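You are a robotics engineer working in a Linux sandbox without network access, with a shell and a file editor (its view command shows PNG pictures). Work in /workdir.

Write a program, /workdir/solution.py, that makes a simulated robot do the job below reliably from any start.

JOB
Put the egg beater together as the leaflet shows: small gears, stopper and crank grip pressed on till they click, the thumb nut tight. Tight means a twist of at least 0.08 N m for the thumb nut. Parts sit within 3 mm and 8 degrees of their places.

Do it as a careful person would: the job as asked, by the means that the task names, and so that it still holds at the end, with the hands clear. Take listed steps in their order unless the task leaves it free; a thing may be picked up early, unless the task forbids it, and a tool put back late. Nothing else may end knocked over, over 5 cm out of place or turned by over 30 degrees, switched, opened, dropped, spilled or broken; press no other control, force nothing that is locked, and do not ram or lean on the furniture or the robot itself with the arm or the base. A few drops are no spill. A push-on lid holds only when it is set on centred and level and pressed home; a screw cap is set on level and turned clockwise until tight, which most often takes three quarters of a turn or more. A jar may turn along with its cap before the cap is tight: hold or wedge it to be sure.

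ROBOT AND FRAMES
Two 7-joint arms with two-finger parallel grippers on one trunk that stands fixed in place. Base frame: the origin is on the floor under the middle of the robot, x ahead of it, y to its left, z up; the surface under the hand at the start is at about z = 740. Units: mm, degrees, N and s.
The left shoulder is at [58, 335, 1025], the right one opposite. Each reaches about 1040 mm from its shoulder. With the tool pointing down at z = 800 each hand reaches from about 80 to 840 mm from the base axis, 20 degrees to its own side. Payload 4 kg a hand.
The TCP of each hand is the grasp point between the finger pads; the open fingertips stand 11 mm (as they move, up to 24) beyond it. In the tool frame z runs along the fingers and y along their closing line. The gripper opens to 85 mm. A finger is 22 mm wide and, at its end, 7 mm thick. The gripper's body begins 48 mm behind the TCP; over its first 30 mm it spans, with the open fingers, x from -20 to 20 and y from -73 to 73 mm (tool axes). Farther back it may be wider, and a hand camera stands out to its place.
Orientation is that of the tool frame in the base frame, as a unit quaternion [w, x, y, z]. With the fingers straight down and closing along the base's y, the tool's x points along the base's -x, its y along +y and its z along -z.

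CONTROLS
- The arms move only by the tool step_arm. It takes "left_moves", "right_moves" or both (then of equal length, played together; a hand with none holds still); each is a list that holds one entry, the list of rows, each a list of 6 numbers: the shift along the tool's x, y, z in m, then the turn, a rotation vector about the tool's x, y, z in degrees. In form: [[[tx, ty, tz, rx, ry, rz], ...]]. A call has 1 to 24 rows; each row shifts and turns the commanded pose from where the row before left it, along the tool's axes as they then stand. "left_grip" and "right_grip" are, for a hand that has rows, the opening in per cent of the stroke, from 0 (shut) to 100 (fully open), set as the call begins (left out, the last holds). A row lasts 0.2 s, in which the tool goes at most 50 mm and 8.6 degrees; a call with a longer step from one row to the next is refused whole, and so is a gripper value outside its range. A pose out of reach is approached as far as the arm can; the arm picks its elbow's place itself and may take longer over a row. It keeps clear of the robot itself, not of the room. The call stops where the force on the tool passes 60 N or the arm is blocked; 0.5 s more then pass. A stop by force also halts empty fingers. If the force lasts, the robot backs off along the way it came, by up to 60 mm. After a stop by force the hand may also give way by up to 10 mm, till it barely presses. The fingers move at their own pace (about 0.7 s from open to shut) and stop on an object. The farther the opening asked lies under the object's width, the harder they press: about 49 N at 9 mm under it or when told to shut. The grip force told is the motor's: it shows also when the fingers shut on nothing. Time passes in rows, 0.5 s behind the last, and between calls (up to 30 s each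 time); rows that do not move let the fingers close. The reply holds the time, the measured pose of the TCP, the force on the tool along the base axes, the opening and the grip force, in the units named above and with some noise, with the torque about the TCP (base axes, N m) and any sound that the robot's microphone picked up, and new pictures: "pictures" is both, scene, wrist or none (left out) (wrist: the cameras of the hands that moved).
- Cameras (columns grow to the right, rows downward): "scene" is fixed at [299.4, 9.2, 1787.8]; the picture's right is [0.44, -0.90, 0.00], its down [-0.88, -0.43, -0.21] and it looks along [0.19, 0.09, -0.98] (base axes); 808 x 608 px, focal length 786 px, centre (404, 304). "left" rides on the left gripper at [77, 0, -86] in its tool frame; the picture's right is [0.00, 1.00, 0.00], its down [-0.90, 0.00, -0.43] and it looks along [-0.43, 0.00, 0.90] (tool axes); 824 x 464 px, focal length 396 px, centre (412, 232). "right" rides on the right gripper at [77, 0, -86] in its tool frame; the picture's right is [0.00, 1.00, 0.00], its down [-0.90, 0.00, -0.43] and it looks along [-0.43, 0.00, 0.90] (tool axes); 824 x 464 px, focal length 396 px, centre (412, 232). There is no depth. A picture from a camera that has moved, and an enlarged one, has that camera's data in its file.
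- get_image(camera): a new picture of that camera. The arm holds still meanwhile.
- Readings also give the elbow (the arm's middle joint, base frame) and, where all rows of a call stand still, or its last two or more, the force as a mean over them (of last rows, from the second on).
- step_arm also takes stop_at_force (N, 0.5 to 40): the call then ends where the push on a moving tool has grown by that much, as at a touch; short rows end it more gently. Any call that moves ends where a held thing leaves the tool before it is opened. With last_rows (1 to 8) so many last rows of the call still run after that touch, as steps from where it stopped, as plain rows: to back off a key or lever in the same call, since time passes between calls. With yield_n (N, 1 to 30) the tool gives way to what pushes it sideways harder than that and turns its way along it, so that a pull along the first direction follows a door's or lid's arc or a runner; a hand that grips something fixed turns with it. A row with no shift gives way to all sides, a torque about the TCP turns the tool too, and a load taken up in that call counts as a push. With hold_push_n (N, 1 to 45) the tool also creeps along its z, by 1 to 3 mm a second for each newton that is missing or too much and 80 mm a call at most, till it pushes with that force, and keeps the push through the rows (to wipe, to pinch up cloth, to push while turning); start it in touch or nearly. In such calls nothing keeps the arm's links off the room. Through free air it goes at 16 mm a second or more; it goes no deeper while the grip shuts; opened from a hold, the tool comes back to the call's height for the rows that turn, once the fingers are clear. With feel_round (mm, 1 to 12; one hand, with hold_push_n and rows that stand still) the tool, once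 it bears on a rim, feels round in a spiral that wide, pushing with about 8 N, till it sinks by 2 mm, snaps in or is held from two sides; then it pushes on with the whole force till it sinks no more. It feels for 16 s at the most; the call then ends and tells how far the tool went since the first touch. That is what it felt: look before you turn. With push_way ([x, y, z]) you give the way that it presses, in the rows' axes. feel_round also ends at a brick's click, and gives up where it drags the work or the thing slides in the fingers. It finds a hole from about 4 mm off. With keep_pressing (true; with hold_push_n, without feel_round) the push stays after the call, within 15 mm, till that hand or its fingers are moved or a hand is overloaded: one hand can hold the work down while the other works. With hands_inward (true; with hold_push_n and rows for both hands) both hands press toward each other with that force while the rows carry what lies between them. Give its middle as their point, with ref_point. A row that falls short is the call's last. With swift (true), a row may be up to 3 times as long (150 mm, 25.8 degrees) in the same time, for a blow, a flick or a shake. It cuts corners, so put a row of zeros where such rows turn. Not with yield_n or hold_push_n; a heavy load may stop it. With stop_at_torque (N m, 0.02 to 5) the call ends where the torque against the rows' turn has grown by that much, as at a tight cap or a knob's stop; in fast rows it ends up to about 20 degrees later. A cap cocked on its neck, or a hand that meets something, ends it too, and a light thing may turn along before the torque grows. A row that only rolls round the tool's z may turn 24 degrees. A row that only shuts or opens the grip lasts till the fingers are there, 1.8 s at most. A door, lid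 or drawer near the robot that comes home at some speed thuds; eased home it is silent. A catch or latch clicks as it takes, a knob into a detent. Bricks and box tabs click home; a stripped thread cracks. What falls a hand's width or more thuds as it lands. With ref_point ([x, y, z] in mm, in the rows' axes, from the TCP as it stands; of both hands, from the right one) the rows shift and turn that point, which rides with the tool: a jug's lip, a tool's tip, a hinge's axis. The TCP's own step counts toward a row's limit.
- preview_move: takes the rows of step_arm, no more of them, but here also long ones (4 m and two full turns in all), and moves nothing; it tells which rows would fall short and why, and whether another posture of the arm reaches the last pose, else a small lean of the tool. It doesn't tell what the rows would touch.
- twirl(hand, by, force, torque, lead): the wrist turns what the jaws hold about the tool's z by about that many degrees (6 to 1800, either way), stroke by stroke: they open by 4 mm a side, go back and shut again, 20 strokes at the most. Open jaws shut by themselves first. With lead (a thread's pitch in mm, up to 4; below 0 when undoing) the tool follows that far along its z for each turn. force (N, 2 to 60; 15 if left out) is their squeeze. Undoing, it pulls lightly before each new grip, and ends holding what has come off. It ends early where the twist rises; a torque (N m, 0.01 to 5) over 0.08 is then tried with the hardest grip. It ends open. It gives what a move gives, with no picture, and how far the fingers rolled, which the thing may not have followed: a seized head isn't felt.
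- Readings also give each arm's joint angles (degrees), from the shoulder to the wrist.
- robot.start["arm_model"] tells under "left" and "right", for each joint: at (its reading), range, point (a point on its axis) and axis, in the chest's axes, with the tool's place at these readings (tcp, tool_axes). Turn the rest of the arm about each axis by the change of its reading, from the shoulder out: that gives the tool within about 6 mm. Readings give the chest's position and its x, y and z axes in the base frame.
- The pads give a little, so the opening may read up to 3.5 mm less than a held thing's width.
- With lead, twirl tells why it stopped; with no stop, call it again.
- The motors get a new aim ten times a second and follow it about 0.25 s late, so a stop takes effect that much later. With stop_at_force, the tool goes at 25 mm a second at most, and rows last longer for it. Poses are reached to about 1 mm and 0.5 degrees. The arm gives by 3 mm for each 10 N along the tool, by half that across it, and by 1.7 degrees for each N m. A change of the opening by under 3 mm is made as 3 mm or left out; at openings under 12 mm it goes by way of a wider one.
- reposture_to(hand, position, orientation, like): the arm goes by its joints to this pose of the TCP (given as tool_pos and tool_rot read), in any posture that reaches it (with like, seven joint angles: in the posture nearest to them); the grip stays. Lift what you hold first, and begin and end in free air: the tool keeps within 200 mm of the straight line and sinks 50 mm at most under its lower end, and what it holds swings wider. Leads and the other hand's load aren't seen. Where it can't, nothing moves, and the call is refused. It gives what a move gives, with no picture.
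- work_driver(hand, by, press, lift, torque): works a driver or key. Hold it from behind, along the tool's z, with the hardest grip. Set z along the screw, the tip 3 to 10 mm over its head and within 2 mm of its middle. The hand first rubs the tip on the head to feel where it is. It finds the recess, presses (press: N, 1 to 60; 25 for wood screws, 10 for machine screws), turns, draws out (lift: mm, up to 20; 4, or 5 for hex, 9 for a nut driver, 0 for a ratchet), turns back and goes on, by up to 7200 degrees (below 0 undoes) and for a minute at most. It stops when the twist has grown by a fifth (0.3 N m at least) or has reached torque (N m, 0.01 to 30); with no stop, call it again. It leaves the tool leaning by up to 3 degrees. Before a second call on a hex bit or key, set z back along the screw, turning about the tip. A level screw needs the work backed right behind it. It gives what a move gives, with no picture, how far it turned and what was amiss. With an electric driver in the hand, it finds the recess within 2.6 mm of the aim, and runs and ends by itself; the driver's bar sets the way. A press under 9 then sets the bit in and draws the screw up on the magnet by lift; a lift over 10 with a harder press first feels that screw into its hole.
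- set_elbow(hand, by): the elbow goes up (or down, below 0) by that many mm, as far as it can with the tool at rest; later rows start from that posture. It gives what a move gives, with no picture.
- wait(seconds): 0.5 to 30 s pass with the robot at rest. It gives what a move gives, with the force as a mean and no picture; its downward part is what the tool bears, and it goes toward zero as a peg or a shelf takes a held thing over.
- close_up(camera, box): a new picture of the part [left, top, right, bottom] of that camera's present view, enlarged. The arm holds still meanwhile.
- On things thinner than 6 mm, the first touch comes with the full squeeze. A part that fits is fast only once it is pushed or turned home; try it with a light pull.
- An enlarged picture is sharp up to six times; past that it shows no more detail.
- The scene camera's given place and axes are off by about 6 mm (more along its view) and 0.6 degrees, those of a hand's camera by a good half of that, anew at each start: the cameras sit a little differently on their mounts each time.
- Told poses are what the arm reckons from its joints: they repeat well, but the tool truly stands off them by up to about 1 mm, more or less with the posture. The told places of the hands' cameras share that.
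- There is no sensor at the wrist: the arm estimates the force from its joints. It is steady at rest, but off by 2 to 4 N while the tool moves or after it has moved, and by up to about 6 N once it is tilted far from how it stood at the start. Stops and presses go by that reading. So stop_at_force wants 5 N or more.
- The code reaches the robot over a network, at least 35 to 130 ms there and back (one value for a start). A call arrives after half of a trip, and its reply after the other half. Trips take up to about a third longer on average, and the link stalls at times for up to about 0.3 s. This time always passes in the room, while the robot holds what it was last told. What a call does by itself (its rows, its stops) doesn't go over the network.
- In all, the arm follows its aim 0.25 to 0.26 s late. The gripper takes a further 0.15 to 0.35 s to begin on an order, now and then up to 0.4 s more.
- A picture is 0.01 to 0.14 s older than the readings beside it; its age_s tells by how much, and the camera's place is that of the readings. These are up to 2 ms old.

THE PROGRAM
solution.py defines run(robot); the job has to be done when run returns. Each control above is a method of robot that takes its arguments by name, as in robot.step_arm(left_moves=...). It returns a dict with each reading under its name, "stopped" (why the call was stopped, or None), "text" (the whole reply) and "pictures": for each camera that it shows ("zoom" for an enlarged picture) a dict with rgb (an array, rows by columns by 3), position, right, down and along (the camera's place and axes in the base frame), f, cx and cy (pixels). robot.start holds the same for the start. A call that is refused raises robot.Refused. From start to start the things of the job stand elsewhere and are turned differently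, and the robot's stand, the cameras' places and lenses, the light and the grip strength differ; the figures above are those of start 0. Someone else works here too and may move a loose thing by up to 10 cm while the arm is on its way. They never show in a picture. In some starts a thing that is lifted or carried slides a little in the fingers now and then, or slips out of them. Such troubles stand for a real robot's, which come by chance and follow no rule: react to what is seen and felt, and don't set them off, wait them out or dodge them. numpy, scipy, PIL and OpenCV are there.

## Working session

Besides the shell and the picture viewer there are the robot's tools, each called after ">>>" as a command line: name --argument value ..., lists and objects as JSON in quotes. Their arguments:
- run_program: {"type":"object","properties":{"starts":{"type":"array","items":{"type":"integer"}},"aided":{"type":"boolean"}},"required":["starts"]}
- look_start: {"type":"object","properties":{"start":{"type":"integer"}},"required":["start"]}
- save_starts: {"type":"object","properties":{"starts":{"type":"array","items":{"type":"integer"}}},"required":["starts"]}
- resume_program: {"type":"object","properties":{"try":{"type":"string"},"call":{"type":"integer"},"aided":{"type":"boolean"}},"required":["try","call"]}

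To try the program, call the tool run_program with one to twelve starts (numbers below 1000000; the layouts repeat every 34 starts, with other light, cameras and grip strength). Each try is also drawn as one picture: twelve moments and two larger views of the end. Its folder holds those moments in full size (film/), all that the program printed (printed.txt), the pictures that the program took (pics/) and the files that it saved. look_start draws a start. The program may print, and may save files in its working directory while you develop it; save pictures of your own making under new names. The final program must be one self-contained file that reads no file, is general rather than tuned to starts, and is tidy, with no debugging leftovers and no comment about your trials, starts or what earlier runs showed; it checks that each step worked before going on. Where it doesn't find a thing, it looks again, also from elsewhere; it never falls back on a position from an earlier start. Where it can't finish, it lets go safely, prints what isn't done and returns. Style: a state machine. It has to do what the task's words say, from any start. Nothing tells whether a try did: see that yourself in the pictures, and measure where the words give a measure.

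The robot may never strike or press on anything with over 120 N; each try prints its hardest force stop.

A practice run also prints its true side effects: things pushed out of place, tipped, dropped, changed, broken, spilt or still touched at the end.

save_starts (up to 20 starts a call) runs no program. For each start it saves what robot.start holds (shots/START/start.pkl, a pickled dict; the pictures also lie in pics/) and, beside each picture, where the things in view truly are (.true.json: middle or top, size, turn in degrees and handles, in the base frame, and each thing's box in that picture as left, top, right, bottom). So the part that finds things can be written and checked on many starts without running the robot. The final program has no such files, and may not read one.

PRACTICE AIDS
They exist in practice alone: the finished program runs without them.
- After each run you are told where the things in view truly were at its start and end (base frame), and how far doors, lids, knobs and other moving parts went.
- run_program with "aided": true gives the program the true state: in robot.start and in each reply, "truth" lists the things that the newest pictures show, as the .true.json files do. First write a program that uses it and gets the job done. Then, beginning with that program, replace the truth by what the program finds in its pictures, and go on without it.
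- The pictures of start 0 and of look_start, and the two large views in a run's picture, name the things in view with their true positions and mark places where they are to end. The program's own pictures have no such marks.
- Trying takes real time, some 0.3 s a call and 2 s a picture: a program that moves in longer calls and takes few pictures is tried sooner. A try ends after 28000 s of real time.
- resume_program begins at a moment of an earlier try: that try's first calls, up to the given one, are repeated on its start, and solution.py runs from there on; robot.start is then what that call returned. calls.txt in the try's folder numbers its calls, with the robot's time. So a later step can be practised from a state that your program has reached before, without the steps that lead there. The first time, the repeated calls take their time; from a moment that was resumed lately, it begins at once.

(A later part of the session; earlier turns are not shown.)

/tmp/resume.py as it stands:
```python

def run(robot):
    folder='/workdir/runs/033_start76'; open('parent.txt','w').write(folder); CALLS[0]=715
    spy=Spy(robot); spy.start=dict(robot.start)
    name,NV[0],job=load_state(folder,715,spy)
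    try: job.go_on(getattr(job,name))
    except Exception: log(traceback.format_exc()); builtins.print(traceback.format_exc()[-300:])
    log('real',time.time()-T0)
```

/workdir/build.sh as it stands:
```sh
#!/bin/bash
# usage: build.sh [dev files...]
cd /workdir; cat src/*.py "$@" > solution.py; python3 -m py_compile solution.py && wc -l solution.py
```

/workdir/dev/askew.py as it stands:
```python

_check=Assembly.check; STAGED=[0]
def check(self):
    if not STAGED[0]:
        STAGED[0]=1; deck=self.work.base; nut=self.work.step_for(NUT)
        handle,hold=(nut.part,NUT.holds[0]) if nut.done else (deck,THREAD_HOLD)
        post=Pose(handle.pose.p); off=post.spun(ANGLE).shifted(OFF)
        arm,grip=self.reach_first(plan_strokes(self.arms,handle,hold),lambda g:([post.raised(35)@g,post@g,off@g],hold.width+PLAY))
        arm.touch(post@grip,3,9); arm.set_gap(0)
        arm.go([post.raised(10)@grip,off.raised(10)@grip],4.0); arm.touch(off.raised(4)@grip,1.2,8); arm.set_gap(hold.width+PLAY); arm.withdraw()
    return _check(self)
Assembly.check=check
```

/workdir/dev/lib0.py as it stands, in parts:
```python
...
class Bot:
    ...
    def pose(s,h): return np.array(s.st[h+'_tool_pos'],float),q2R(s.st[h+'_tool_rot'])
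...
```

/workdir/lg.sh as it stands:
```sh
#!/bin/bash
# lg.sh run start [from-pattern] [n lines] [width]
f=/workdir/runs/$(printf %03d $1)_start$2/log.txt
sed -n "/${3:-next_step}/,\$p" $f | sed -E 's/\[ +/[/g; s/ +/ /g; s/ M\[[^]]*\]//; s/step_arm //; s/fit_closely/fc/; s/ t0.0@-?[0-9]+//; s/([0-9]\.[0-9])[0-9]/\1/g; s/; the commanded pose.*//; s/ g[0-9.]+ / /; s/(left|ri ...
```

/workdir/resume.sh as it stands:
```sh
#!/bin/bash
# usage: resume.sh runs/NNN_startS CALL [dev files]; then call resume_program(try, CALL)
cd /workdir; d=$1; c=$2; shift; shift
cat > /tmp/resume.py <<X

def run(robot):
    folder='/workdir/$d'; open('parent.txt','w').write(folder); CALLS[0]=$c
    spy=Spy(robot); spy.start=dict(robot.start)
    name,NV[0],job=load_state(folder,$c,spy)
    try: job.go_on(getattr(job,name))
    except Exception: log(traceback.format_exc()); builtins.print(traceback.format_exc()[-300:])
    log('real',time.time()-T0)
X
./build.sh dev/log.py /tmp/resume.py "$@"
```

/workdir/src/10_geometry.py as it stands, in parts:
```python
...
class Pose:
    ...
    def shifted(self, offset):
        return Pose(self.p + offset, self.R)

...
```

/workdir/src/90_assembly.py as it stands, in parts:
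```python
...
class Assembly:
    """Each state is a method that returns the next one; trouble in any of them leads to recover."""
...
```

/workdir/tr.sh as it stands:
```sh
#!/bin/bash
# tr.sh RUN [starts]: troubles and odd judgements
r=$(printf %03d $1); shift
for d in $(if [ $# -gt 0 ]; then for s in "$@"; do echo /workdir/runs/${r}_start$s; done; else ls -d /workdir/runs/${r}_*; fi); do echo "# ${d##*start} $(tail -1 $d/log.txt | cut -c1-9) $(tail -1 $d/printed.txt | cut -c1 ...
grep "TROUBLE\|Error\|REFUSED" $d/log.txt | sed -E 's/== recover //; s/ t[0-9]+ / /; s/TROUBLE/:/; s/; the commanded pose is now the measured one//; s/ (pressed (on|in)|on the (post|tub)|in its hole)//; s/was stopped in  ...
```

>>> resume_program --try "033_start76" --call 715 --aided true

```text
start 76: the program ran to its end; ended at 1293 s after 95 calls; force stops 0; side effects: none; picture: runs/040_start76/film.png
truly, at the start (base frame, mm): beater tub middle [606.0, 165.0, 788.0], turned 164.0 degrees; gear deck middle [601.0, 375.0, 774.0], turned 8.0 degrees; whisk head middle [428.0, -55.0, 767.0], turned 43.0 degrees; whisk head middle [465.0, -179.0, 767.0], turned 66.0 degrees; crank wheel middle [392.0, 311.0, 764.0], turned -18.0 degrees; steel collar middle [473.0, 167.0, 751.0], turned -115.0 degrees; small gear middle [352.0, -228.0, 754.0], turned -36.0 degrees; small gear middle [624.0, 35.0, 754.0], turned -126.0 degrees; thumb nut middle [665.0, -16.0, 756.0], turned -85.0 degrees; crank grip middle [575.0, -69.0, 758.0], turned 175.0 degrees; filler stopper middle [541.0, -128.0, 757.0], turned 81.0 degrees; whisk stand middle [609.0, -187.0, 782.0], turned -90.0 degrees; egg beater board middle [509.0, 48.0, 744.0], turned -90.0 degrees; egg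 beater leaflet middle [840.0, -117.0, 873.0], turned -90.0 degrees; red napkin middle [556.0, -522.0, 756.0], its own corners [[517.0, -550.0, 741.0], [461.0, -485.0, 741.0], [537.0, -426.0, 750.0], [666.0, -612.0, 741.0]], 27% lying open
truly, at the end (base frame, mm): beater tub middle [610.0, 163.0, 788.0], turned 164.0 degrees; gear deck middle [609.0, 163.0, 848.0], turned 165.0 degrees; whisk head middle [567.0, 175.0, 810.0], turned 154.0 degrees; whisk head middle [652.0, 151.0, 810.0], turned -155.0 degrees; crank wheel middle [592.0, 168.0, 854.0], turned 165.0 degrees; steel collar middle [610.0, 163.0, 860.0], turned 89.0 degrees; small gear middle [652.0, 151.0, 843.0], turned 117.0 degrees; small gear middle [567.0, 175.0, 843.0], turned -27.0 degrees; thumb nut middle [609.0, 163.0, 873.0], turned -73.0 degrees; crank grip middle [553.0, 178.0, 874.0], turned 81.0 degrees; filler stopper middle [553.0, 220.0, 837.0], turned 176.0 degrees; red napkin middle [556.0, -522.0, 756.0], its own corners [[517.0, -550.0, 741.0], [461.0, -485.0, 741.0], [537.0, -426.0, 750.0], [666.0, -612.0, 741.0]], 27% lying open; egg bread half middle [380.0, -715.0, 748.0], turned -86.0 degrees; egg bread half middle [468.0, -715.0, 748.0], turned -93.0 degrees; egg carrier middle [575.0, 625.0, 770.0], turned -90.0 degrees; egg bread half middle [556.0, -715.0, 748.0], turned -88.0 degrees
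The egg beater is put together.
```

```bash
cd /workdir; ./lg.sh 40 76 "==" 70 150
```

```text
== check @723 t17 crank grip pressed on 
 fc deck v110,111 f3 [608.4 159.6 833. ] y163.3 d[-0.8 -3.1 0. ] a0.1 ok 0.4
 fit deck v110,111 f4 [608.4 159.6 832.8] y163.3 d[0. 0.0 -0.1] a0.0 ok 0.4
 find_large deck plate 1.0 [613.3 176. 833.1] y163.2
 fc deck v112,113 f3 [613.3 175.9 833. ] y163.2 d[-0.0 -0.1 0. ] a0.0 ok 0.9
 fit deck v112,113 f4 [613.3 176.0 833.8] y163.2 d[0.0 0.1 0.8] a0.0 ok 0.9
 fc crank grip v114,115 f6 [557.8 190.7 857.5 ] t0.2@-90 y-143.4 d[-0.8 -1.1 -1.4] a2.9 ok 0.9
 track_crank 2.7
 fc crank wheel v114,115 f3 [614.1 175.8 837.8] y165.9 d[0. -0. 0.] a0.0 ok 0.8
== judge @741 t36 crank grip pressed on offset [0.7 -0.3] tilt 0.2 engaged True tight False
== review @741 t36 crank grip pressed on 
== look_it_over @741 t36 
 fc deck v116,117 f3 [613.4 176.1 833. ] y163.2 d[0.1 0.1 0. ] a0.1 ok 0.9
 fit deck v116,117 f4 [613.4 176.2 833.0] y163.2 d[0. 0. 0.0] a0.0 ok 0.9
 fc tub v118,119 f3 [613.3 174.2 748. ] y164.5 d[-0.1 -1.9 0. ] a1.2 ok 0.3
 find_large tub 0.8 [609.7 161.5 748. ] y164.3
 fc tub v118,119 f3 [610.1 162.9 748. ] y164.5 d[0.3 1.4 0. ] a0.2 ok 0.7
== reseat_deck @753 t51 
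 fc tub v120,121 f3 [609.2 163.7 748. ] y164.8 d[-0.8 0.7 0. ] a0.2 ok 0.6
 #761 l {'g': 47.1} -> [613.6 176.3 925.8] F[-0.3 -0.1 0.3] gap 40.0 
 #762 l {'stop_at_f': 9.0} -> [613.5 176.6 891.8] F[0.2 0.7 -0.7] gap 40.0 
 #763 l {'g': 0.0} -> [613.6 176.6 892.2] F[0.4 1. -0.6] gap 29.6 
 #765 l {'stop_at_f': 8.0} -> [609.2 163. 892.3] F[1.2 0.6 2.3] gap 29.6 
 #766 l {'g': 47.1} -> [609.3 163. 892.4] F[-0.6 1.1 -0.4] gap 39.6 
== look_it_over @767 t77 
 fc deck v122,123 f3 [608.7 162.6 833. ] y164.7 d[-0.4 -1.1 0. ] a0.1 ok 0.8
 fit deck v122,123 f4 [608.7 162.6 832.9] y164.7 d[0. -0.0 -0.0] a0.0 ok 0.8
 fc tub v124,125 f3 [609.5 162.7 748. ] y164.2 d[0.8 0.1 0. ] a0.4 ok 0.8
 track_crank 2.7
== set_crank @785 t102 
 #787 l {'g': 38.8} -> [552.2 175.2 932. ] F[1. -0.2 -0.2] gap 32.8 
 fc deck v126 f3 [607.4 163.1 833. ] y164.7 d[-1.4 0.5 0. ] a0.0 ok 0.8
 fit deck v126 f4 [607.3 163.1 833.0] y164.7 d[-0. 0. 0.0] a0.0 ok 0.8
 #789 l {'stop_at_f': 9.0} -> [551.5 176.1 897.2] F[0.1 0.4 -0.5] gap 32.8 
 #790 l {'g': 28.2} -> [551.6 176.2 897.3] F[-0.4 0.4 -0.1] gap 23.6 
 #795 l {'g': 38.8} -> [551.8 179. 896.9] F[0.2 -0.2 -1.1] gap 32.8 
== look_it_over @796 t118 
 fc deck v127,128 f3 [608.7 162.8 833. ] y164.7 d[1.3 -0.3 0. ] a0.1 ok 0.8
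 fit deck v127,128 f4 [608.7 162.8 833.0] y164.7 d[-0. -0. 0.0] a0.0 ok 0.8
 fc tub v129,130 f3 [610.0 162.6 748. ] y164.3 d[1.2 -0.1 0. ] a0.4 ok 0.8
 track_crank 0.7
 fit whisk with its gear v127,128 f3 [566.3 174.8 833.0] y93.7 d[1.1 1.4 0. ] a0.4 ok 0.8
 fit whisk with its gear v127,128 f3 [651.5 151.0 833.0] y177.1 d[-0.1 1.0 0. ] a1.8 ok 0.6
 fit stopper v127,128 f3 [552.3 219.1 828.0] y107.7 d[0.4 -0.2 0. ] a0.0 ok 0.6
 fit crank wheel v127,128 f3 [609.1 162.7 837.0] y165.5 d[-0. 0.0 0. ] a0.1 ok 0.7
 fit collar v127,128 f3 [609.1 163.6 856.4] y-147.7 d[-0.1 0.3 0. ] a0.0 ok 0.7
 fit thumb nut v127,128 f3 [608.9 162.8 865.0] y12.8 d[-0.3 0.2 0. ] a0.2 ok 0.8
 fit crank grip v127,128 f3 [553.0 177.6 857.0] y164.8 d[0.0 0.2 0. ] a0.0 ok 0.8
== finish @808 t136 
real 140.4256594657898
```

```bash
cd /workdir; cat > /tmp/a.py <<'X'
STOP_AFTER='deck'
_align=Assembly.align; ST=[0]
def align(self):
    if not ST[0]:
        ST[0]=1; t=self.work.base; t.pose=t.pose.shifted((4,16,0))
    return _align(self)
Assembly.align=align
X
./resume.sh runs/033_start76 113 /tmp/a.py
```

```text
2878 solution.py
```

>>> resume_program --try "033_start76" --call 113 --aided true

```text
start 76: the program ran to its end; ended at 276 s after 64 calls; force stops 0; side effects: none; picture: runs/041_start76/film.png
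truly, at the start (base frame, mm): beater tub middle [606.0, 165.0, 788.0], turned 164.0 degrees; gear deck middle [601.0, 375.0, 774.0], turned 8.0 degrees; whisk head middle [428.0, -55.0, 767.0], turned 43.0 degrees; whisk head middle [465.0, -179.0, 767.0], turned 66.0 degrees; crank wheel middle [392.0, 311.0, 764.0], turned -18.0 degrees; steel collar middle [473.0, 167.0, 751.0], turned -115.0 degrees; small gear middle [352.0, -228.0, 754.0], turned -36.0 degrees; small gear middle [624.0, 35.0, 754.0], turned -126.0 degrees; thumb nut middle [665.0, -16.0, 756.0], turned -85.0 degrees; crank grip middle [575.0, -69.0, 758.0], turned 175.0 degrees; filler stopper middle [541.0, -128.0, 757.0], turned 81.0 degrees; whisk stand middle [609.0, -187.0, 782.0], turned -90.0 degrees; egg beater board middle [509.0, 48.0, 744.0], turned -90.0 degrees; egg beater leaflet middle [840.0, -117.0, 873.0], turned -90.0 degrees; red napkin middle [556.0, -522.0, 756.0], its own corners [[517.0, -550.0, 741.0], [461.0, -485.0, 741.0], [537.0, -426.0, 750.0], [666.0, -612.0, 741.0]], 27% lying open
truly, at the end (base frame, mm): beater tub middle [606.0, 165.0, 788.0], turned 164.0 degrees; gear deck middle [605.0, 165.0, 848.0], turned 164.0 degrees; whisk head middle [428.0, -55.0, 767.0], turned 43.0 degrees; whisk head middle [465.0, -179.0, 767.0], turned 66.0 degrees; crank wheel middle [392.0, 311.0, 764.0], turned -18.0 degrees; steel collar middle [473.0, 167.0, 751.0], turned -115.0 degrees; small gear middle [352.0, -228.0, 754.0], turned -36.0 degrees; small gear middle [624.0, 35.0, 754.0], turned -126.0 degrees; thumb nut middle [665.0, -16.0, 756.0], turned -85.0 degrees; crank grip middle [575.0, -69.0, 758.0], turned 175.0 degrees; filler stopper middle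 [541.0, -128.0, 757.0], turned 81.0 degrees; egg beater board middle [509.0, 48.0, 744.0], turned -90.0 degrees; red napkin middle [556.0, -522.0, 756.0], its own corners [[517.0, -550.0, 741.0], [461.0, -485.0, 741.0], [537.0, -426.0, 750.0], [666.0, -612.0, 741.0]], 27% lying open; egg bread half middle [380.0, -715.0, 748.0], turned -86.0 degrees; egg bread half middle [468.0, -715.0, 748.0], turned -93.0 degrees; cooker dome middle [765.0, 615.0, 795.0], turned -90.0 degrees
```

```bash
cd /workdir; ./lg.sh 41 76 "==" 70 150;  echo "ANGLE,OFF,STOP_AFTER=3,(1,5,0),'collar'" > /tmp/a.py; ./resume.sh runs/033_start76 445 dev/askew.py /tmp/a.py
```

```text
== align @113 t127 deck on the tub 
 fit_held deck v31 [605.2 166. 848.5] t0.2@-178 y164.5 d[-0.9 -0.1 -0.7] a0.3 ok 0.9
 height 10.3
 #121 l {'stop_at_f': 8.0} -> [611.2 181.1 865.4] F[-0.6 0.4 -0.1] gap 14.0 TOUCH 
 height -0.2
== leave_in_place @121 t143 deck on the tub 
 #122 l {'g': 28.2} -> [611.2 181.1 865.3] F[-0.6 0.2 -0.2] gap 24.0 
== check @123 t145 deck on the tub 
 fc deck v32,33 f6 [609.8 180.8 833.7] t0.1@137 y164.4 d[-0.1 -0.0 1.0] a0.1 ok 0.8
 fc tub v34,35 f3 [611.4 183.5 748. ] y164.6 d[2.0 2.3 0. ] a0.2 ok 0.4
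 find_large tub 0.6 [608.1 168.0 748. ] y170.7
 fc tub v34,35 f3 [606.4 165.5 748. ] y164.8 d[-1.7 -2.5 0. ] a5.9 ok 0.8
 fc deck v36,37 f4 [609.8 180.8 833.3] t0.1@137 y164.4 d[-0.0 -0. -0.4] a0.0 ok 0.8
== judge @141 t166 deck on the tub offset [15.7 0.3] tilt 0.1 engaged False tight False
== sight_tub @141 t166 deck on the tub 
 fc tub v38 f3 [604.5 165.5 748. ] y164.6 d[-1.8 0.0 0. ] a0.2 ok 0.6
== pick @144 t169 deck on the tub left cost 0.0 w14L0 relay False way [0. 0. 1.] tool-tilt 0
 #146 l {'g': 28.2} -> [608.8 180.7 910.6] F[-0.1 0.4 0.2] gap 23.6 
 fc deck v39 f3 [610.1 181.1 833.3] t0.1@137 y164.4 d[0.3 0.2 -0.0] a0.0 ok 0.9
 #149 l {'stop_at_f': 9.0} -> [609.5 182.2 865.6] F[-0.1 1.2 1. ] gap 23.6 
 #150 l {'g': 0.0} -> [609.7 182. 866.1] F[-0.3 1.2 1.1] gap 14.0 
== align @153 t177 deck on the tub 
 fit_held deck v40 [603.2 165.3 847.6] t0.3@15 y165.0 d[-0.0 -0.3 -0.4] a0.1 ok 0.9
 height 10.2
 #161 l {'stop_at_f': 8.0} -> [604.3 165.6 866.1] F[1.3 -1.1 0.1] gap 14.0 TOUCH 
 height -0.1
== leave_in_place @161 t188 deck on the tub 
 #162 l {'g': 28.2} -> [604.2 165.6 866. ] F[1. -1.1 -0.1] gap 24.0 
== check @163 t191 deck on the tub 
 fc deck v41,42 f6 [604.8 165.0 833.4] t0.2@77 y164.4 d[-0.1 -0.1 0.5] a0.4 ok 0.9
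 fc tub v43,44 f3 [606.1 166.1 748. ] y165.8 d[1.6 0.5 0. ] a1.3 ok 0.7
== judge @177 t208 deck on the tub offset [1.7 0.4] tilt 0.2 engaged False tight False
== review @177 t208 deck on the tub 
real 207.8119080543518
2884 solution.py
```

>>> resume_program --try "033_start76" --call 445 --aided true

```text
start 76: the program ran to its end; ended at 759 s after 34 calls; force stops 0; side effects: none; picture: runs/042_start76/film.png
truly, at the start (base frame, mm): beater tub middle [606.0, 165.0, 788.0], turned 164.0 degrees; gear deck middle [601.0, 375.0, 774.0], turned 8.0 degrees; whisk head middle [428.0, -55.0, 767.0], turned 43.0 degrees; whisk head middle [465.0, -179.0, 767.0], turned 66.0 degrees; crank wheel middle [392.0, 311.0, 764.0], turned -18.0 degrees; steel collar middle [473.0, 167.0, 751.0], turned -115.0 degrees; small gear middle [352.0, -228.0, 754.0], turned -36.0 degrees; small gear middle [624.0, 35.0, 754.0], turned -126.0 degrees; thumb nut middle [665.0, -16.0, 756.0], turned -85.0 degrees; crank grip middle [575.0, -69.0, 758.0], turned 175.0 degrees; filler stopper middle [541.0, -128.0, 757.0], turned 81.0 degrees; whisk stand middle [609.0, -187.0, 782.0], turned -90.0 degrees; egg beater board middle [509.0, 48.0, 744.0], turned -90.0 degrees; egg beater leaflet middle [840.0, -117.0, 873.0], turned -90.0 degrees; red napkin middle [556.0, -522.0, 756.0], its own corners [[517.0, -550.0, 741.0], [461.0, -485.0, 741.0], [537.0, -426.0, 750.0], [666.0, -612.0, 741.0]], 27% lying open
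truly, at the end (base frame, mm): beater tub middle [607.0, 165.0, 788.0], turned 164.0 degrees; gear deck middle [607.0, 164.0, 848.0], turned 164.0 degrees; whisk head middle [565.0, 176.0, 810.0], turned 154.0 degrees; whisk head middle [650.0, 152.0, 810.0], turned -155.0 degrees; crank wheel middle [589.0, 169.0, 854.0], turned 164.0 degrees; steel collar middle [607.0, 164.0, 860.0], turned 87.0 degrees; small gear middle [650.0, 152.0, 843.0], turned 118.0 degrees; small gear middle [565.0, 176.0, 843.0], turned -27.0 degrees; thumb nut middle [665.0, -16.0, 756.0], turned -85.0 degrees; crank grip middle [575.0, -69.0, 758.0], turned 175.0 degrees; filler stopper middle [551.0, 221.0, 837.0], turned 176.0 degrees; egg beater board middle [510.0, 48.0, 744.0], turned -90.0 degrees; red napkin middle [556.0, -522.0, 756.0], its own corners [[517.0, -550.0, 741.0], [461.0, -485.0, 741.0], [537.0, -426.0, 750.0], [666.0, -612.0, 741.0]], 27% lying open; egg bread half middle [380.0, -715.0, 748.0], turned -86.0 degrees; whisk stand middle [609.0, -187.0, 782.0], turned -90.0 degrees; egg beater leaflet middle [840.0, -117.0, 873.0], turned -90.0 degrees
```

```bash
cd /workdir; ./lg.sh 42 76 "==" 70 150
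```

```text
== check @453 t17 collar on the post 
 fc deck v87,88 f3 [607.5 170.5 833. ] y167.0 d[1.5 6.5 0. ] a2.4 ok 0.5
 fit deck v87,88 f4 [607.4 170.5 832.8] y167.0 d[-0.0 -0.0 -0.1] a0.0 ok 0.5
 rides_on_rim [607.7 170.5 836.3 ] y166.9
== reseat_deck @459 t23 collar on the post 
 fc tub v89,90 f3 [607.2 164.6 748. ] y164.8 d[-0.5 -5.9 0. ] a2.2 ok 0.6
 #467 l {'g': 21.2} -> [607.2 170. 928.5] F[0.2 -0.1 -0.3] gap 18.0 
 #468 l {'stop_at_f': 9.0} -> [606.9 170.4 893.5] F[0.1 0.2 -0.3] gap 18.0 
 #469 l {'g': 0.0} -> [608.2 169.6 893.2] F[0.9 -0.8 -0.8] gap 7.6 
 #471 l {'stop_at_f': 8.0} -> [607.3 164.5 890. ] F[0.3 0. 0.2] gap 7.6 
 #472 l {'g': 21.2} -> [607.1 164.1 888.7] F[0. -0.7 0.4] gap 18.4 
== check @473 t52 collar on the post 
 fc deck v91,92 f3 [606.5 163.8 833. ] y164.5 d[-0.7 -0.7 0. ] a0.2 ok 0.8
 fit deck v91,92 f4 [606.5 163.8 832.8] y164.5 d[-0. 0.0 -0.1] a0.0 ok 0.8
 fc collar v91,92 f6 [607.0 163.8 856.6] t2.2@-36 y-148.2 d[-0.2 -0.2 0.3] a2.5 ok 0.8
 track_crank -0.1
== judge @479 t60 collar on the post offset [0.5 0.4] tilt 2.2 engaged False tight False
== review @479 t60 collar on the post 
real 60.4809480667114
```

```bash
cd /workdir; ./build.sh dev/log.py
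```

```text
2863 solution.py
```

>>> run_program --starts '[102,107,118,119,127,128,133,113,130,132]' --aided true

```text
start 102: the program ran to its end; ended at 1473 s after 883 calls; force stops 0; side effects: none; picture: runs/043_start102/film.png
truly, at the start (base frame, mm): beater tub middle [529.0, -38.0, 788.0], turned -92.0 degrees; gear deck middle [594.0, 241.0, 774.0], turned -143.0 degrees; whisk head middle [624.0, 5.0, 767.0], turned -88.0 degrees; whisk head middle [449.0, -182.0, 767.0], turned 39.0 degrees; crank wheel middle [379.0, 58.0, 764.0], turned 28.0 degrees; steel collar middle [420.0, -25.0, 751.0], turned 99.0 degrees; small gear middle [658.0, -154.0, 754.0], turned -179.0 degrees; small gear middle [343.0, -57.0, 754.0], turned 85.0 degrees; thumb nut middle [361.0, 266.0, 756.0], turned 154.0 degrees; crank grip middle [323.0, 171.0, 754.0], turned 139.0 degrees; filler stopper middle [338.0, -221.0, 757.0], turned -103.0 degrees; whisk stand middle [592.0, -275.0, 782.0], turned -92.0 degrees; egg beater board middle [499.0, -37.0, 744.0], turned -92.0 degrees; red napkin middle [556.0, -572.0, 756.0], its own corners [[517.0, -600.0, 741.0], [461.0, -535.0, 741.0], [537.0, -476.0, 750.0], [666.0, -662.0, 741.0]], 27% lying open
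truly, at the end (base frame, mm): beater tub middle [532.0, -37.0, 788.0], turned -92.0 degrees; gear deck middle [532.0, -37.0, 848.0], turned -93.0 degrees; whisk head middle [530.0, -80.0, 810.0], turned 48.0 degrees; whisk head middle [534.0, 7.0, 810.0], turned 75.0 degrees; crank wheel middle [531.0, -54.0, 854.0], turned -92.0 degrees; steel collar middle [532.0, -36.0, 860.0], turned 92.0 degrees; small gear middle [530.0, -80.0, 843.0], turned 104.0 degrees; small gear middle [534.0, 7.0, 843.0], turned 11.0 degrees; thumb nut middle [532.0, -37.0, 873.0], turned -112.0 degrees; crank grip middle [530.0, -94.0, 874.0], turned 69.0 degrees; filler stopper middle [488.0, -103.0, 837.0], turned -90.0 degrees; red napkin middle [556.0, -572.0, 756.0], its own corners [[517.0, -600.0, 741.0], [461.0, -535.0, 741.0], [537.0, -476.0, 750.0], [666.0, -662.0, 741.0]], 27% lying open; egg carrier middle [575.0, 575.0, 770.0], turned -90.0 degrees; egg bread half middle [380.0, -765.0, 748.0], turned -86.0 degrees; egg bread half middle [468.0, -765.0, 748.0], turned -93.0 degrees; whisk stand middle [592.0, -275.0, 782.0], turned -92.0 degrees
The egg beater is put together.

start 107: the program ran to its end; ended at 1468 s after 885 calls; force stops 0; side effects: none; picture: runs/043_start107/film.png
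truly, at the start (base frame, mm): beater tub middle [454.0, 125.0, 788.0], turned -178.0 degrees; gear deck middle [589.0, 399.0, 774.0], turned -121.0 degrees; whisk head middle [610.0, -249.0, 786.0], turned -113.0 degrees; whisk head middle [508.0, -176.0, 767.0], turned -75.0 degrees; crank wheel middle [309.0, 202.0, 761.0], turned -98.0 degrees; steel collar middle [494.0, 263.0, 751.0], turned -122.0 degrees; small gear middle [573.0, -22.0, 754.0], turned 141.0 degrees; small gear middle [621.0, 141.0, 754.0], turned -106.0 degrees; thumb nut middle [450.0, -68.0, 756.0], turned -87.0 degrees; crank grip middle [635.0, -8.0, 758.0], turned 107.0 degrees; filler stopper middle [676.0, -70.0, 752.0], turned 89.0 degrees; egg beater board middle [493.0, 100.0, 744.0], turned -91.0 degrees; whisk stand middle [590.0, -136.0, 782.0], turned -91.0 degrees; egg beater leaflet middle [838.0, 49.0, 873.0], turned -88.0 degrees
truly, at the end (base frame, mm): beater tub middle [456.0, 125.0, 788.0], turned -180.0 degrees; gear deck middle [456.0, 125.0, 848.0], turned 0.0 degrees; whisk head middle [411.0, 126.0, 810.0], turned 151.0 degrees; whisk head middle [499.0, 124.0, 810.0], turned 12.0 degrees; crank wheel middle [473.0, 125.0, 854.0], turned -1.0 degrees; steel collar middle [455.0, 125.0, 860.0], turned -53.0 degrees; small gear middle [411.0, 126.0, 843.0], turned -106.0 degrees; small gear middle [499.0, 124.0, 843.0], turned -104.0 degrees; thumb nut middle [456.0, 125.0, 873.0], turned -85.0 degrees; crank grip middle [513.0, 124.0, 874.0], turned -171.0 degrees; filler stopper middle [525.0, 85.0, 837.0], turned 104.0 degrees; egg bread half middle [380.0, -665.0, 748.0], turned -86.0 degrees; red napkin middle [556.0, -472.0, 756.0], its own corners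 [[517.0, -500.0, 741.0], [461.0, -435.0, 741.0], [537.0, -376.0, 750.0], [666.0, -562.0, 741.0]], 27% lying open; egg bread half middle [468.0, -665.0, 748.0], turned -93.0 degrees; egg bread half middle [556.0, -665.0, 748.0], turned -88.0 degrees; egg carrier middle [575.0, 675.0, 770.0], turned -90.0 degrees
The egg beater is put together.

start 118: the program ran to its end; ended at 1355 s after 816 calls; force stops 0; side effects: none; picture: runs/043_start118/film.png
truly, at the start (base frame, mm): beater tub middle [645.0, -129.0, 788.0], turned -89.0 degrees; gear deck middle [729.0, 165.0, 774.0], turned -91.0 degrees; whisk head middle [742.0, -194.0, 767.0], turned -127.0 degrees; whisk head middle [829.0, -327.0, 776.0], turned 72.0 degrees; crank wheel middle [468.0, 97.0, 764.0], turned 33.0 degrees; steel collar middle [605.0, 120.0, 751.0], turned -105.0 degrees; small gear middle [604.0, 21.0, 754.0], turned -163.0 degrees; small gear middle [636.0, -450.0, 754.0], turned -124.0 degrees; thumb nut middle [559.0, -400.0, 756.0], turned 52.0 degrees; crank grip middle [540.0, -62.0, 758.0], turned -33.0 degrees; filler stopper middle [522.0, -225.0, 757.0], turned -49.0 degrees; whisk stand middle [719.0, -363.0, 782.0], turned -89.0 degrees; red napkin middle [656.0, -672.0, 756.0], its own corners [[617.0, -700.0, 741.0], [561.0, -634.0, 741.0], [637.0, -576.0, 750.0], [766.0, -761.0, 741.0]], 27% lying open; egg beater board middle [615.0, -130.0, 744.0], turned -89.0 degrees
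truly, at the end (base frame, mm): beater tub middle [648.0, -131.0, 788.0], turned -90.0 degrees; gear deck middle [648.0, -131.0, 848.0], turned -90.0 degrees; whisk head middle [649.0, -176.0, 810.0], turned 136.0 degrees; whisk head middle [648.0, -87.0, 810.0], turned -169.0 degrees; crank wheel middle [649.0, -148.0, 854.0], turned -90.0 degrees; steel collar middle [649.0, -130.0, 860.0], turned -134.0 degrees; small gear middle [649.0, -176.0, 843.0], turned 78.0 degrees; small gear middle [648.0, -87.0, 843.0], turned 168.0 degrees; thumb nut middle [648.0, -131.0, 873.0], turned -42.0 degrees; crank grip middle [649.0, -188.0, 874.0], turned 178.0 degrees; filler stopper middle [608.0, -200.0, 837.0], turned -39.0 degrees; egg carrier middle [675.0, 475.0, 770.0], turned -90.0 degrees; red napkin middle [656.0, -672.0, 756.0], its own corners [[617.0, -700.0, 741.0], [561.0, -634.0, 741.0], [637.0, -576.0, 750.0], [766.0, -761.0, 741.0]], 27% lying open
The egg beater is put together.

start 119: the program ran to its end; ended at 1421 s after 890 calls; force stops 0; side effects: none; picture: runs/043_start119/film.png
truly, at the start (base frame, mm): beater tub middle [461.0, -40.0, 788.0], turned -2.0 degrees; gear deck middle [552.0, 264.0, 774.0], turned -71.0 degrees; whisk head middle [651.0, -241.0, 768.0], turned -84.0 degrees; whisk head middle [664.0, -5.0, 763.0], turned 52.0 degrees; crank wheel middle [371.0, 260.0, 764.0], turned -76.0 degrees; steel collar middle [425.0, 345.0, 751.0], turned -98.0 degrees; small gear middle [335.0, 44.0, 754.0], turned 120.0 degrees; small gear middle [509.0, -282.0, 754.0], turned 36.0 degrees; thumb nut middle [386.0, -130.0, 756.0], turned 25.0 degrees; crank grip middle [642.0, 78.0, 758.0], turned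 19.0 degrees; filler stopper middle [423.0, -255.0, 757.0], turned -88.0 degrees; egg beater board middle [495.0, 9.0, 744.0], turned -91.0 degrees; whisk stand middle [593.0, -227.0, 782.0], turned -91.0 degrees; red napkin middle [556.0, -472.0, 756.0], its own corners [[517.0, -500.0, 741.0], [461.0, -435.0, 741.0], [537.0, -376.0, 750.0], [666.0, -562.0, 741.0]], 27% lying open; egg beater leaflet middle [848.0, 118.0, 873.0], turned -90.0 degrees
truly, at the end (base frame, mm): beater tub middle [464.0, -41.0, 788.0], turned -3.0 degrees; gear deck middle [463.0, -41.0, 848.0], turned -4.0 degrees; whisk head middle [419.0, -38.0, 810.0], turned 48.0 degrees; whisk head middle [507.0, -44.0, 810.0], turned -150.0 degrees; crank wheel middle [481.0, -41.0, 854.0], turned -3.0 degrees; steel collar middle [463.0, -40.0, 860.0], turned -138.0 degrees; small gear middle [507.0, -44.0, 843.0], turned 133.0 degrees; small gear middle [419.0, -38.0, 843.0], turned 41.0 degrees; thumb nut middle [463.0, -41.0, 873.0], turned -69.0 degrees; crank grip middle [521.0, -43.0, 874.0], turned 165.0 degrees; filler stopper middle [529.0, -85.0, 837.0], turned -73.0 degrees; egg bread half middle [380.0, -665.0, 748.0], turned -86.0 degrees; red napkin middle [556.0, -472.0, 756.0], its own corners [[517.0, -500.0, 741.0], [461.0, -435.0, 741.0], [537.0, -376.0, 750.0], [666.0, -562.0, 741.0]], 27% lying open; egg bread half middle [468.0, -665.0, 748.0], turned -93.0 degrees; egg bread half middle [556.0, -665.0, 748.0], turned -88.0 degrees; egg carrier middle [575.0, 675.0, 770.0], turned -90.0 degrees
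The egg beater is put together.

start 127: the program ran to its end; ended at 1266 s after 778 calls; force stops 0; side effects: none; picture: runs/043_start127/film.png
truly, at the start (base frame, mm): beater tub middle [544.0, -89.0, 788.0], turned -91.0 degrees; gear deck middle [605.0, 145.0, 774.0], turned -91.0 degrees; whisk head middle [527.0, -460.0, 763.0], turned -41.0 degrees; whisk head middle [524.0, -261.0, 767.0], turned 115.0 degrees; crank wheel middle [479.0, 171.0, 764.0], turned -47.0 degrees; steel collar middle [347.0, -245.0, 751.0], turned 112.0 degrees; small gear middle [600.0, -207.0, 754.0], turned 153.0 degrees; small gear middle [691.0, -88.0, 752.0], turned 37.0 degrees; thumb nut middle [340.0, -7.0, 754.0], turned 121.0 degrees; crank grip middle [472.0, 80.0, 758.0], turned -160.0 degrees; filler stopper middle [694.0, -302.0, 751.0], turned -30.0 degrees; egg beater board middle [514.0, -88.0, 744.0], turned -91.0 degrees; whisk stand middle [609.0, -325.0, 782.0], turned -91.0 degrees; red napkin middle [556.0, -571.0, 756.0], its own corners [[517.0, -600.0, 741.0], [461.0, -534.0, 741.0], [538.0, -474.0, 741.0], [666.0, -662.0, 741.0]], 27% lying open
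truly, at the end (base frame, mm): beater tub middle [548.0, -89.0, 788.0], turned -92.0 degrees; gear deck middle [548.0, -89.0, 848.0], turned -93.0 degrees; whisk head middle [551.0, -45.0, 810.0], turned -5.0 degrees; whisk head middle [546.0, -133.0, 810.0], turned -143.0 degrees; crank wheel middle [547.0, -107.0, 854.0], turned -94.0 degrees; steel collar middle [548.0, -89.0, 860.0], turned -179.0 degrees; small gear middle [546.0, -133.0, 843.0], turned -17.0 degrees; small gear middle [551.0, -45.0, 843.0], turned -47.0 degrees; thumb nut middle [548.0, -89.0, 873.0], turned 32.0 degrees; crank grip middle [545.0, -147.0, 874.0], turned 77.0 degrees; filler stopper middle [505.0, -156.0, 837.0], turned 49.0 degrees; red napkin middle [556.0, -571.0, 756.0], its own corners [[517.0, -600.0, 741.0], [461.0, -534.0, 741.0], [538.0, -474.0, 741.0], [666.0, -662.0, 741.0]], 27% lying open; egg carrier middle [575.0, 575.0, 770.0], turned -90.0 degrees; egg bread half middle [380.0, -765.0, 748.0], turned -86.0 degrees; egg bread half middle [468.0, -765.0, 748.0], turned -93.0 degrees; whisk stand middle [609.0, -325.0, 782.0], turned -91.0 degrees
The egg beater is put together.

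start 128: the program ran to its end; ended at 1602 s after 1022 calls; force stops 0; side effects: none; picture: runs/043_start128/film.png
truly, at the start (base frame, mm): beater tub middle [589.0, -135.0, 788.0], turned -87.0 degrees; gear deck middle [641.0, 139.0, 774.0], turned 21.0 degrees; whisk head middle [666.0, -261.0, 767.0], turned 103.0 degrees; whisk head middle [484.0, -322.0, 767.0], turned 53.0 degrees; crank wheel middle [408.0, 115.0, 764.0], turned -146.0 degrees; steel collar middle [548.0, -21.0, 751.0], turned -107.0 degrees; small gear middle [646.0, -17.0, 754.0], turned 176.0 degrees; small gear middle [712.0, -168.0, 754.0], turned 9.0 degrees; thumb nut middle [469.0, -80.0, 756.0], turned -70.0 degrees; crank grip middle [666.0, -170.0, 758.0], turned 139.0 degrees; filler stopper middle [378.0, -327.0, 749.0], turned 162.0 degrees; egg beater board middle [559.0, -137.0, 744.0], turned -87.0 degrees; whisk stand middle [671.0, -366.0, 782.0], turned -87.0 degrees; egg beater leaflet middle [892.0, -6.0, 873.0], turned -85.0 degrees
truly, at the end (base frame, mm): beater tub middle [591.0, -129.0, 788.0], turned -89.0 degrees; gear deck middle [591.0, -129.0, 848.0], turned -90.0 degrees; whisk head middle [591.0, -172.0, 810.0], turned 127.0 degrees; whisk head middle [591.0, -84.0, 810.0], turned 80.0 degrees; crank wheel middle [592.0, -147.0, 854.0], turned -89.0 degrees; small gear middle [591.0, -84.0, 843.0], turned -163.0 degrees; small gear middle [591.0, -172.0, 843.0], turned 106.0 degrees; thumb nut middle [591.0, -129.0, 873.0], turned -163.0 degrees; crank grip middle [593.0, -186.0, 874.0], turned -37.0 degrees; filler stopper middle [551.0, -198.0, 837.0], turned 145.0 degrees; red napkin middle [606.0, -622.0, 756.0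], its own corners [[567.0, -650.0, 741.0], [511.0, -584.0, 741.0], [587.0, -526.0, 750.0], [716.0, -712.0, 741.0]], 27% lying open; egg carrier middle [625.0, 525.0, 770.0], turned -90.0 degrees; egg bread half middle [430.0, -815.0, 748.0], turned -86.0 degrees; whisk stand middle [672.0, -366.0, 782.0], turned -87.0 degrees
The egg beater is put together.

start 133: the program ran to its end; ended at 1408 s after 839 calls; force stops 0; side effects: none; picture: runs/043_start133/film.png
truly, at the start (base frame, mm): beater tub middle [429.0, 54.0, 788.0], turned -91.0 degrees; gear deck middle [508.0, 281.0, 774.0], turned 99.0 degrees; whisk head middle [526.0, -78.0, 786.0], turned -3.0 degrees; whisk head middle [560.0, -200.0, 765.0], turned -139.0 degrees; crank wheel middle [332.0, 218.0, 764.0], turned 166.0 degrees; steel collar middle [245.0, 51.0, 751.0], turned 161.0 degrees; small gear middle [520.0, 19.0, 754.0], turned -152.0 degrees; small gear middle [261.0, -7.0, 754.0], turned 64.0 degrees; thumb nut middle [366.0, -220.0, 756.0], turned 65.0 degrees; crank grip middle [598.0, -28.0, 750.0], turned -38.0 degrees; filler stopper middle [315.0, -39.0, 757.0], turned 179.0 degrees; whisk stand middle [495.0, -182.0, 782.0], turned -91.0 degrees; egg beater leaflet middle [744.0, 101.0, 873.0], turned -97.0 degrees; egg beater board middle [399.0, 55.0, 744.0], turned -91.0 degrees; red napkin middle [456.0, -472.0, 756.0], its own corners [[417.0, -500.0, 741.0], [361.0, -435.0, 741.0], [437.0, -376.0, 750.0], [566.0, -562.0, 741.0]], 27% lying open
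truly, at the end (base frame, mm): beater tub middle [431.0, 52.0, 788.0], turned -91.0 degrees; gear deck middle [431.0, 53.0, 848.0], turned -92.0 degrees; whisk head middle [429.0, 9.0, 810.0], turned -99.0 degrees; whisk head middle [434.0, 98.0, 810.0], turned -24.0 degrees; crank wheel middle [431.0, 35.0, 854.0], turned -92.0 degrees; steel collar middle [431.0, 53.0, 860.0], turned 85.0 degrees; small gear middle [429.0, 9.0, 843.0], turned -48.0 degrees; small gear middle [434.0, 98.0, 843.0], turned -16.0 degrees; thumb nut middle [431.0, 53.0, 873.0], turned -30.0 degrees; crank grip middle [430.0, -5.0, 874.0], turned -167.0 degrees; filler stopper middle [389.0, -15.0, 837.0], turned 178.0 degrees; red napkin middle [456.0, -472.0, 756.0], its own corners [[417.0, -500.0, 741.0], [361.0, -435.0, 741.0], [437.0, -376.0, 750.0], [566.0, -562.0, 741.0]], 27% lying open; egg bread half middle [368.0, -665.0, 748.0], turned -93.0 degrees; egg bread half middle [456.0, -665.0, 748.0], turned -88.0 degrees; egg carrier middle [475.0, 675.0, 770.0], turned -90.0 degrees; egg bread half middle [280.0, -665.0, 748.0], turned -86.0 degrees
The egg beater is put together.

start 113: the program ran to its end; ended at 1473 s after 944 calls; force stops 0; side effects: none; picture: runs/043_start113/film.png
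truly, at the start (base frame, mm): beater tub middle [746.0, -98.0, 788.0], turned -89.0 degrees; gear deck middle [699.0, 89.0, 774.0], turned 94.0 degrees; whisk head middle [505.0, -246.0, 767.0], turned 114.0 degrees; whisk head middle [578.0, -87.0, 767.0], turned -122.0 degrees; crank wheel middle [526.0, 204.0, 764.0], turned -31.0 degrees; steel collar middle [641.0, -145.0, 751.0], turned 79.0 degrees; small gear middle [744.0, -453.0, 754.0], turned -25.0 degrees; small gear middle [785.0, -338.0, 752.0], turned -169.0 degrees; thumb nut middle [564.0, -344.0, 756.0], turned 21.0 degrees; crank grip middle [551.0, -288.0, 758.0], turned -81.0 degrees; filler stopper middle [416.0, 34.0, 749.0], turned -21.0 degrees; whisk stand middle [709.0, -324.0, 782.0], turned -89.0 degrees; red napkin middle [656.0, -622.0, 756.0], its own corners [[617.0, -650.0, 741.0], [561.0, -584.0, 741.0], [637.0, -526.0, 750.0], [766.0, -711.0, 741.0]], 27% lying open; egg beater board middle [605.0, -91.0, 744.0], turned -89.0 degrees
truly, at the end (base frame, mm): beater tub middle [760.0, -98.0, 788.0], turned -89.0 degrees; gear deck middle [760.0, -97.0, 848.0], turned -89.0 degrees; whisk head middle [759.0, -52.0, 810.0], turned 127.0 degrees; whisk head middle [761.0, -141.0, 810.0], turned 131.0 degrees; crank wheel middle [761.0, -115.0, 854.0], turned -88.0 degrees; steel collar middle [760.0, -97.0, 860.0], turned 89.0 degrees; small gear middle [759.0, -52.0, 843.0], turned 110.0 degrees; small gear middle [761.0, -141.0, 843.0], turned -105.0 degrees; thumb nut middle [760.0, -97.0, 873.0], turned 170.0 degrees; crank grip middle [762.0, -155.0, 874.0], turned -149.0 degrees; filler stopper middle [721.0, -167.0, 837.0], turned 177.0 degrees; red napkin middle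 [656.0, -622.0, 756.0], its own corners [[617.0, -650.0, 741.0], [561.0, -584.0, 741.0], [637.0, -526.0, 750.0], [766.0, -711.0, 741.0]], 27% lying open; egg carrier middle [675.0, 525.0, 770.0], turned -90.0 degrees; egg bread half middle [480.0, -815.0, 748.0], turned -86.0 degrees
The egg beater is put together.

start 130: the program ran to its end; ended at 1384 s after 850 calls; force stops 0; side effects: none; picture: runs/043_start130/film.png
truly, at the start (base frame, mm): beater tub middle [692.0, -30.0, 788.0], turned -87.0 degrees; gear deck middle [658.0, 153.0, 774.0], turned -6.0 degrees; whisk head middle [554.0, -244.0, 767.0], turned 148.0 degrees; whisk head middle [496.0, -376.0, 767.0], turned 117.0 degrees; crank wheel middle [417.0, 134.0, 764.0], turned -92.0 degrees; steel collar middle [484.0, -232.0, 751.0], turned -119.0 degrees; small gear middle [404.0, -185.0, 754.0], turned 164.0 degrees; small gear middle [690.0, -479.0, 752.0], turned -123.0 degrees; thumb nut middle [562.0, -64.0, 756.0], turned 120.0 degrees; crank grip middle [609.0, -234.0, 758.0], turned -11.0 degrees; filler stopper middle [744.0, -200.0, 750.0], turned -85.0 degrees; egg beater board middle [560.0, -110.0, 744.0], turned -89.0 degrees; whisk stand middle [666.0, -342.0, 782.0], turned -89.0 degrees
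truly, at the end (base frame, mm): beater tub middle [693.0, -28.0, 788.0], turned -87.0 degrees; gear deck middle [693.0, -27.0, 848.0], turned -87.0 degrees; whisk head middle [694.0, -71.0, 810.0], turned 139.0 degrees; whisk head middle [690.0, 18.0, 810.0], turned 127.0 degrees; crank wheel middle [694.0, -45.0, 854.0], turned -87.0 degrees; steel collar middle [693.0, -26.0, 860.0], turned 92.0 degrees; small gear middle [694.0, -71.0, 843.0], turned 17.0 degrees; small gear middle [690.0, 18.0, 843.0], turned 47.0 degrees; thumb nut middle [693.0, -27.0, 873.0], turned 147.0 degrees; crank grip middle [696.0, -84.0, 874.0], turned 140.0 degrees; filler stopper middle [656.0, -98.0, 837.0], turned -92.0 degrees; red napkin middle [606.0, -622.0, 756.0], its own corners [[567.0, -650.0, 741.0], [511.0, -584.0, 741.0], [587.0, -526.0, 750.0], [716.0, -712.0, 741.0]], 27% lying open; egg carrier middle [625.0, 525.0, 770.0], turned -90.0 degrees; egg bread half middle [430.0, -815.0, 748.0], turned -86.0 degrees; whisk stand middle [666.0, -342.0, 782.0], turned -89.0 degrees
Could not make sure of: stopper pressed in.

start 132: the program ran to its end; ended at 1397 s after 891 calls; force stops 0; side effects: none; picture: runs/043_start132/film.png
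truly, at the start (base frame, mm): beater tub middle [478.0, 21.0, 788.0], turned 65.0 degrees; gear deck middle [666.0, 251.0, 774.0], turned 96.0 degrees; whisk head middle [412.0, -240.0, 767.0], turned -109.0 degrees; whisk head middle [616.0, -373.0, 786.0], turned -126.0 degrees; crank wheel middle [505.0, 286.0, 764.0], turned -30.0 degrees; steel collar middle [729.0, 97.0, 751.0], turned -61.0 degrees; small gear middle [695.0, -99.0, 754.0], turned 37.0 degrees; small gear middle [518.0, -298.0, 754.0], turned 24.0 degrees; thumb nut middle [448.0, -323.0, 756.0], turned -6.0 degrees; crank grip middle [702.0, 33.0, 758.0], turned 11.0 degrees; filler stopper middle [429.0, -162.0, 757.0], turned -122.0 degrees; whisk stand middle [645.0, -269.0, 782.0], turned -93.0 degrees; red napkin middle [606.0, -572.0, 756.0], its own corners [[567.0, -600.0, 741.0], [511.0, -535.0, 741.0], [587.0, -476.0, 750.0], [716.0, -662.0, 741.0]], 27% lying open; egg beater board middle [557.0, -30.0, 744.0], turned -93.0 degrees
truly, at the end (base frame, mm): beater tub middle [498.0, -39.0, 788.0], turned 63.0 degrees; gear deck middle [499.0, -40.0, 848.0], turned 63.0 degrees; whisk head middle [518.0, 0.0, 810.0], turned -7.0 degrees; whisk head middle [479.0, -80.0, 810.0], turned 12.0 degrees; crank wheel middle [507.0, -24.0, 854.0], turned 62.0 degrees; steel collar middle [498.0, -40.0, 860.0], turned -106.0 degrees; small gear middle [518.0, 0.0, 843.0], turned 47.0 degrees; small gear middle [479.0, -80.0, 843.0], turned 76.0 degrees; thumb nut middle [499.0, -40.0, 873.0], turned 61.0 degrees; crank grip middle [525.0, 11.0, 874.0], turned 136.0 degrees; filler stopper middle [566.0, 3.0, 837.0], turned 2.0 degrees; red napkin middle [606.0, -572.0, 756.0], its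 own corners [[567.0, -600.0, 741.0], [511.0, -535.0, 741.0], [587.0, -476.0, 750.0], [716.0, -662.0, 741.0]], 27% lying open; egg bread half middle [430.0, -765.0, 748.0], turned -86.0 degrees; egg carrier middle [625.0, 575.0, 770.0], turned -90.0 degrees; egg bread half middle [518.0, -765.0, 748.0], turned -93.0 degrees
The egg beater is put together.
```

```bash
cd /workdir; N=6 ./tr.sh 43; grep -h "fit_closely tub v[0-9]*,[0-9]* \|find_large tub" runs/043_*/log.txt | awk '{print $1,$NF}' | grep closely | awk '{printf "%s ",$2}'; echo; ./lg.sh 43 130 "look_it_over" 30
```

```text
# 102 real 2179 The egg beater is put together.
@753 crank grip : the crank grip is not where it was at locate:2305
# 107 real 2219 The egg beater is put together.
@421 stopper : the stopper has slid too far in the fingers at align:2462
# 113 real 2246 The egg beater is put together.
@245 second whisk : no loose whisk is to be seen at next_step:2299
# 118 real 2103 The egg beater is put together.
# 119 real 2143 The egg beater is put together.
@198 second whisk : the whisk has slipped out of the fingers at lay_down:2432 measure_load:2389 require_hold:2384
@417 stopper : the fingers missed the stopper at pick:2364
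# 127 real 1968 The egg beater is put together.
# 128 real 2416 The egg beater is put together.
@880 crank grip : the crank grip is not where it was at locate:2305
# 130 real 2237 Could not make sure of: stopper pressed in.
# 132 real 2144 The egg beater is put together.
@180 deck : the deck does not go into its place at set_down:2484
# 133 real 2103 The egg beater is put together.
0.78 0.81 0.81 0.86 0.85 0.85 0.70 0.72 0.69 0.74 0.80 0.76 0.85 0.77 0.77 0.81 0.84 0.75 0.78 0.87 0.93 0.83 0.90 
== look_it_over @835 t2213 
 fc deck v133,134 f3 [691.1 -27.6 833. ] y-87.6 d[-0.1 -0.3 0. ] a0.0 ok 1.0
 fit deck v133,134 f4 [691.1 -27.6 833.1] y-87.6 d[0.0 -0.0 0.1] a0.0 ok 1.0
 fc tub v135,136 f3 [690.4 -28.4 748. ] y-86.5 d[-0.6 -0.7 0. ] a1.1 ok 0.7
 track_crank 0.3
 fit whisk with its gear v133,134 f3 [692.4 -71.5 833.1] y-132.8 d[-1.5 0.9 0. ] a0.4 ok 0.8
 fit whisk with its gear v133,134 f3 [687.9 17.5 833.1] y167.1 d[-0.4 0.5 0. ] a0.1 ok 0.7
 fit stopper v133,134 f3 [653.9 -98.7 828.1] y-7.0 d[-0.5 -0.4 0. ] a0.0 ok 0.9
 fit crank wheel v133,134 f3 [691.0 -26.8 837.1] y-87.2 d[0. 0. 0.] a0.0 ok 0.9
 fit collar v133,134 f3 [691.1 -26.9 856.5] y-143.1 d[-0.6 0.7 0. ] a0.0 ok 0.7
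 fit thumb nut v133,134 f3 [691.1 -27.6 865.1] y43.8 d[-0.4 0.1 0. ] a0.0 ok 0.8
 fit crank grip v133,134 f3 [694.0 -85.1 857.1] y-87.7 d[0.1 -0.3 0. ] a0.1 ok 0.8
== finish @847 t2232 
real 2237.838444519043
```

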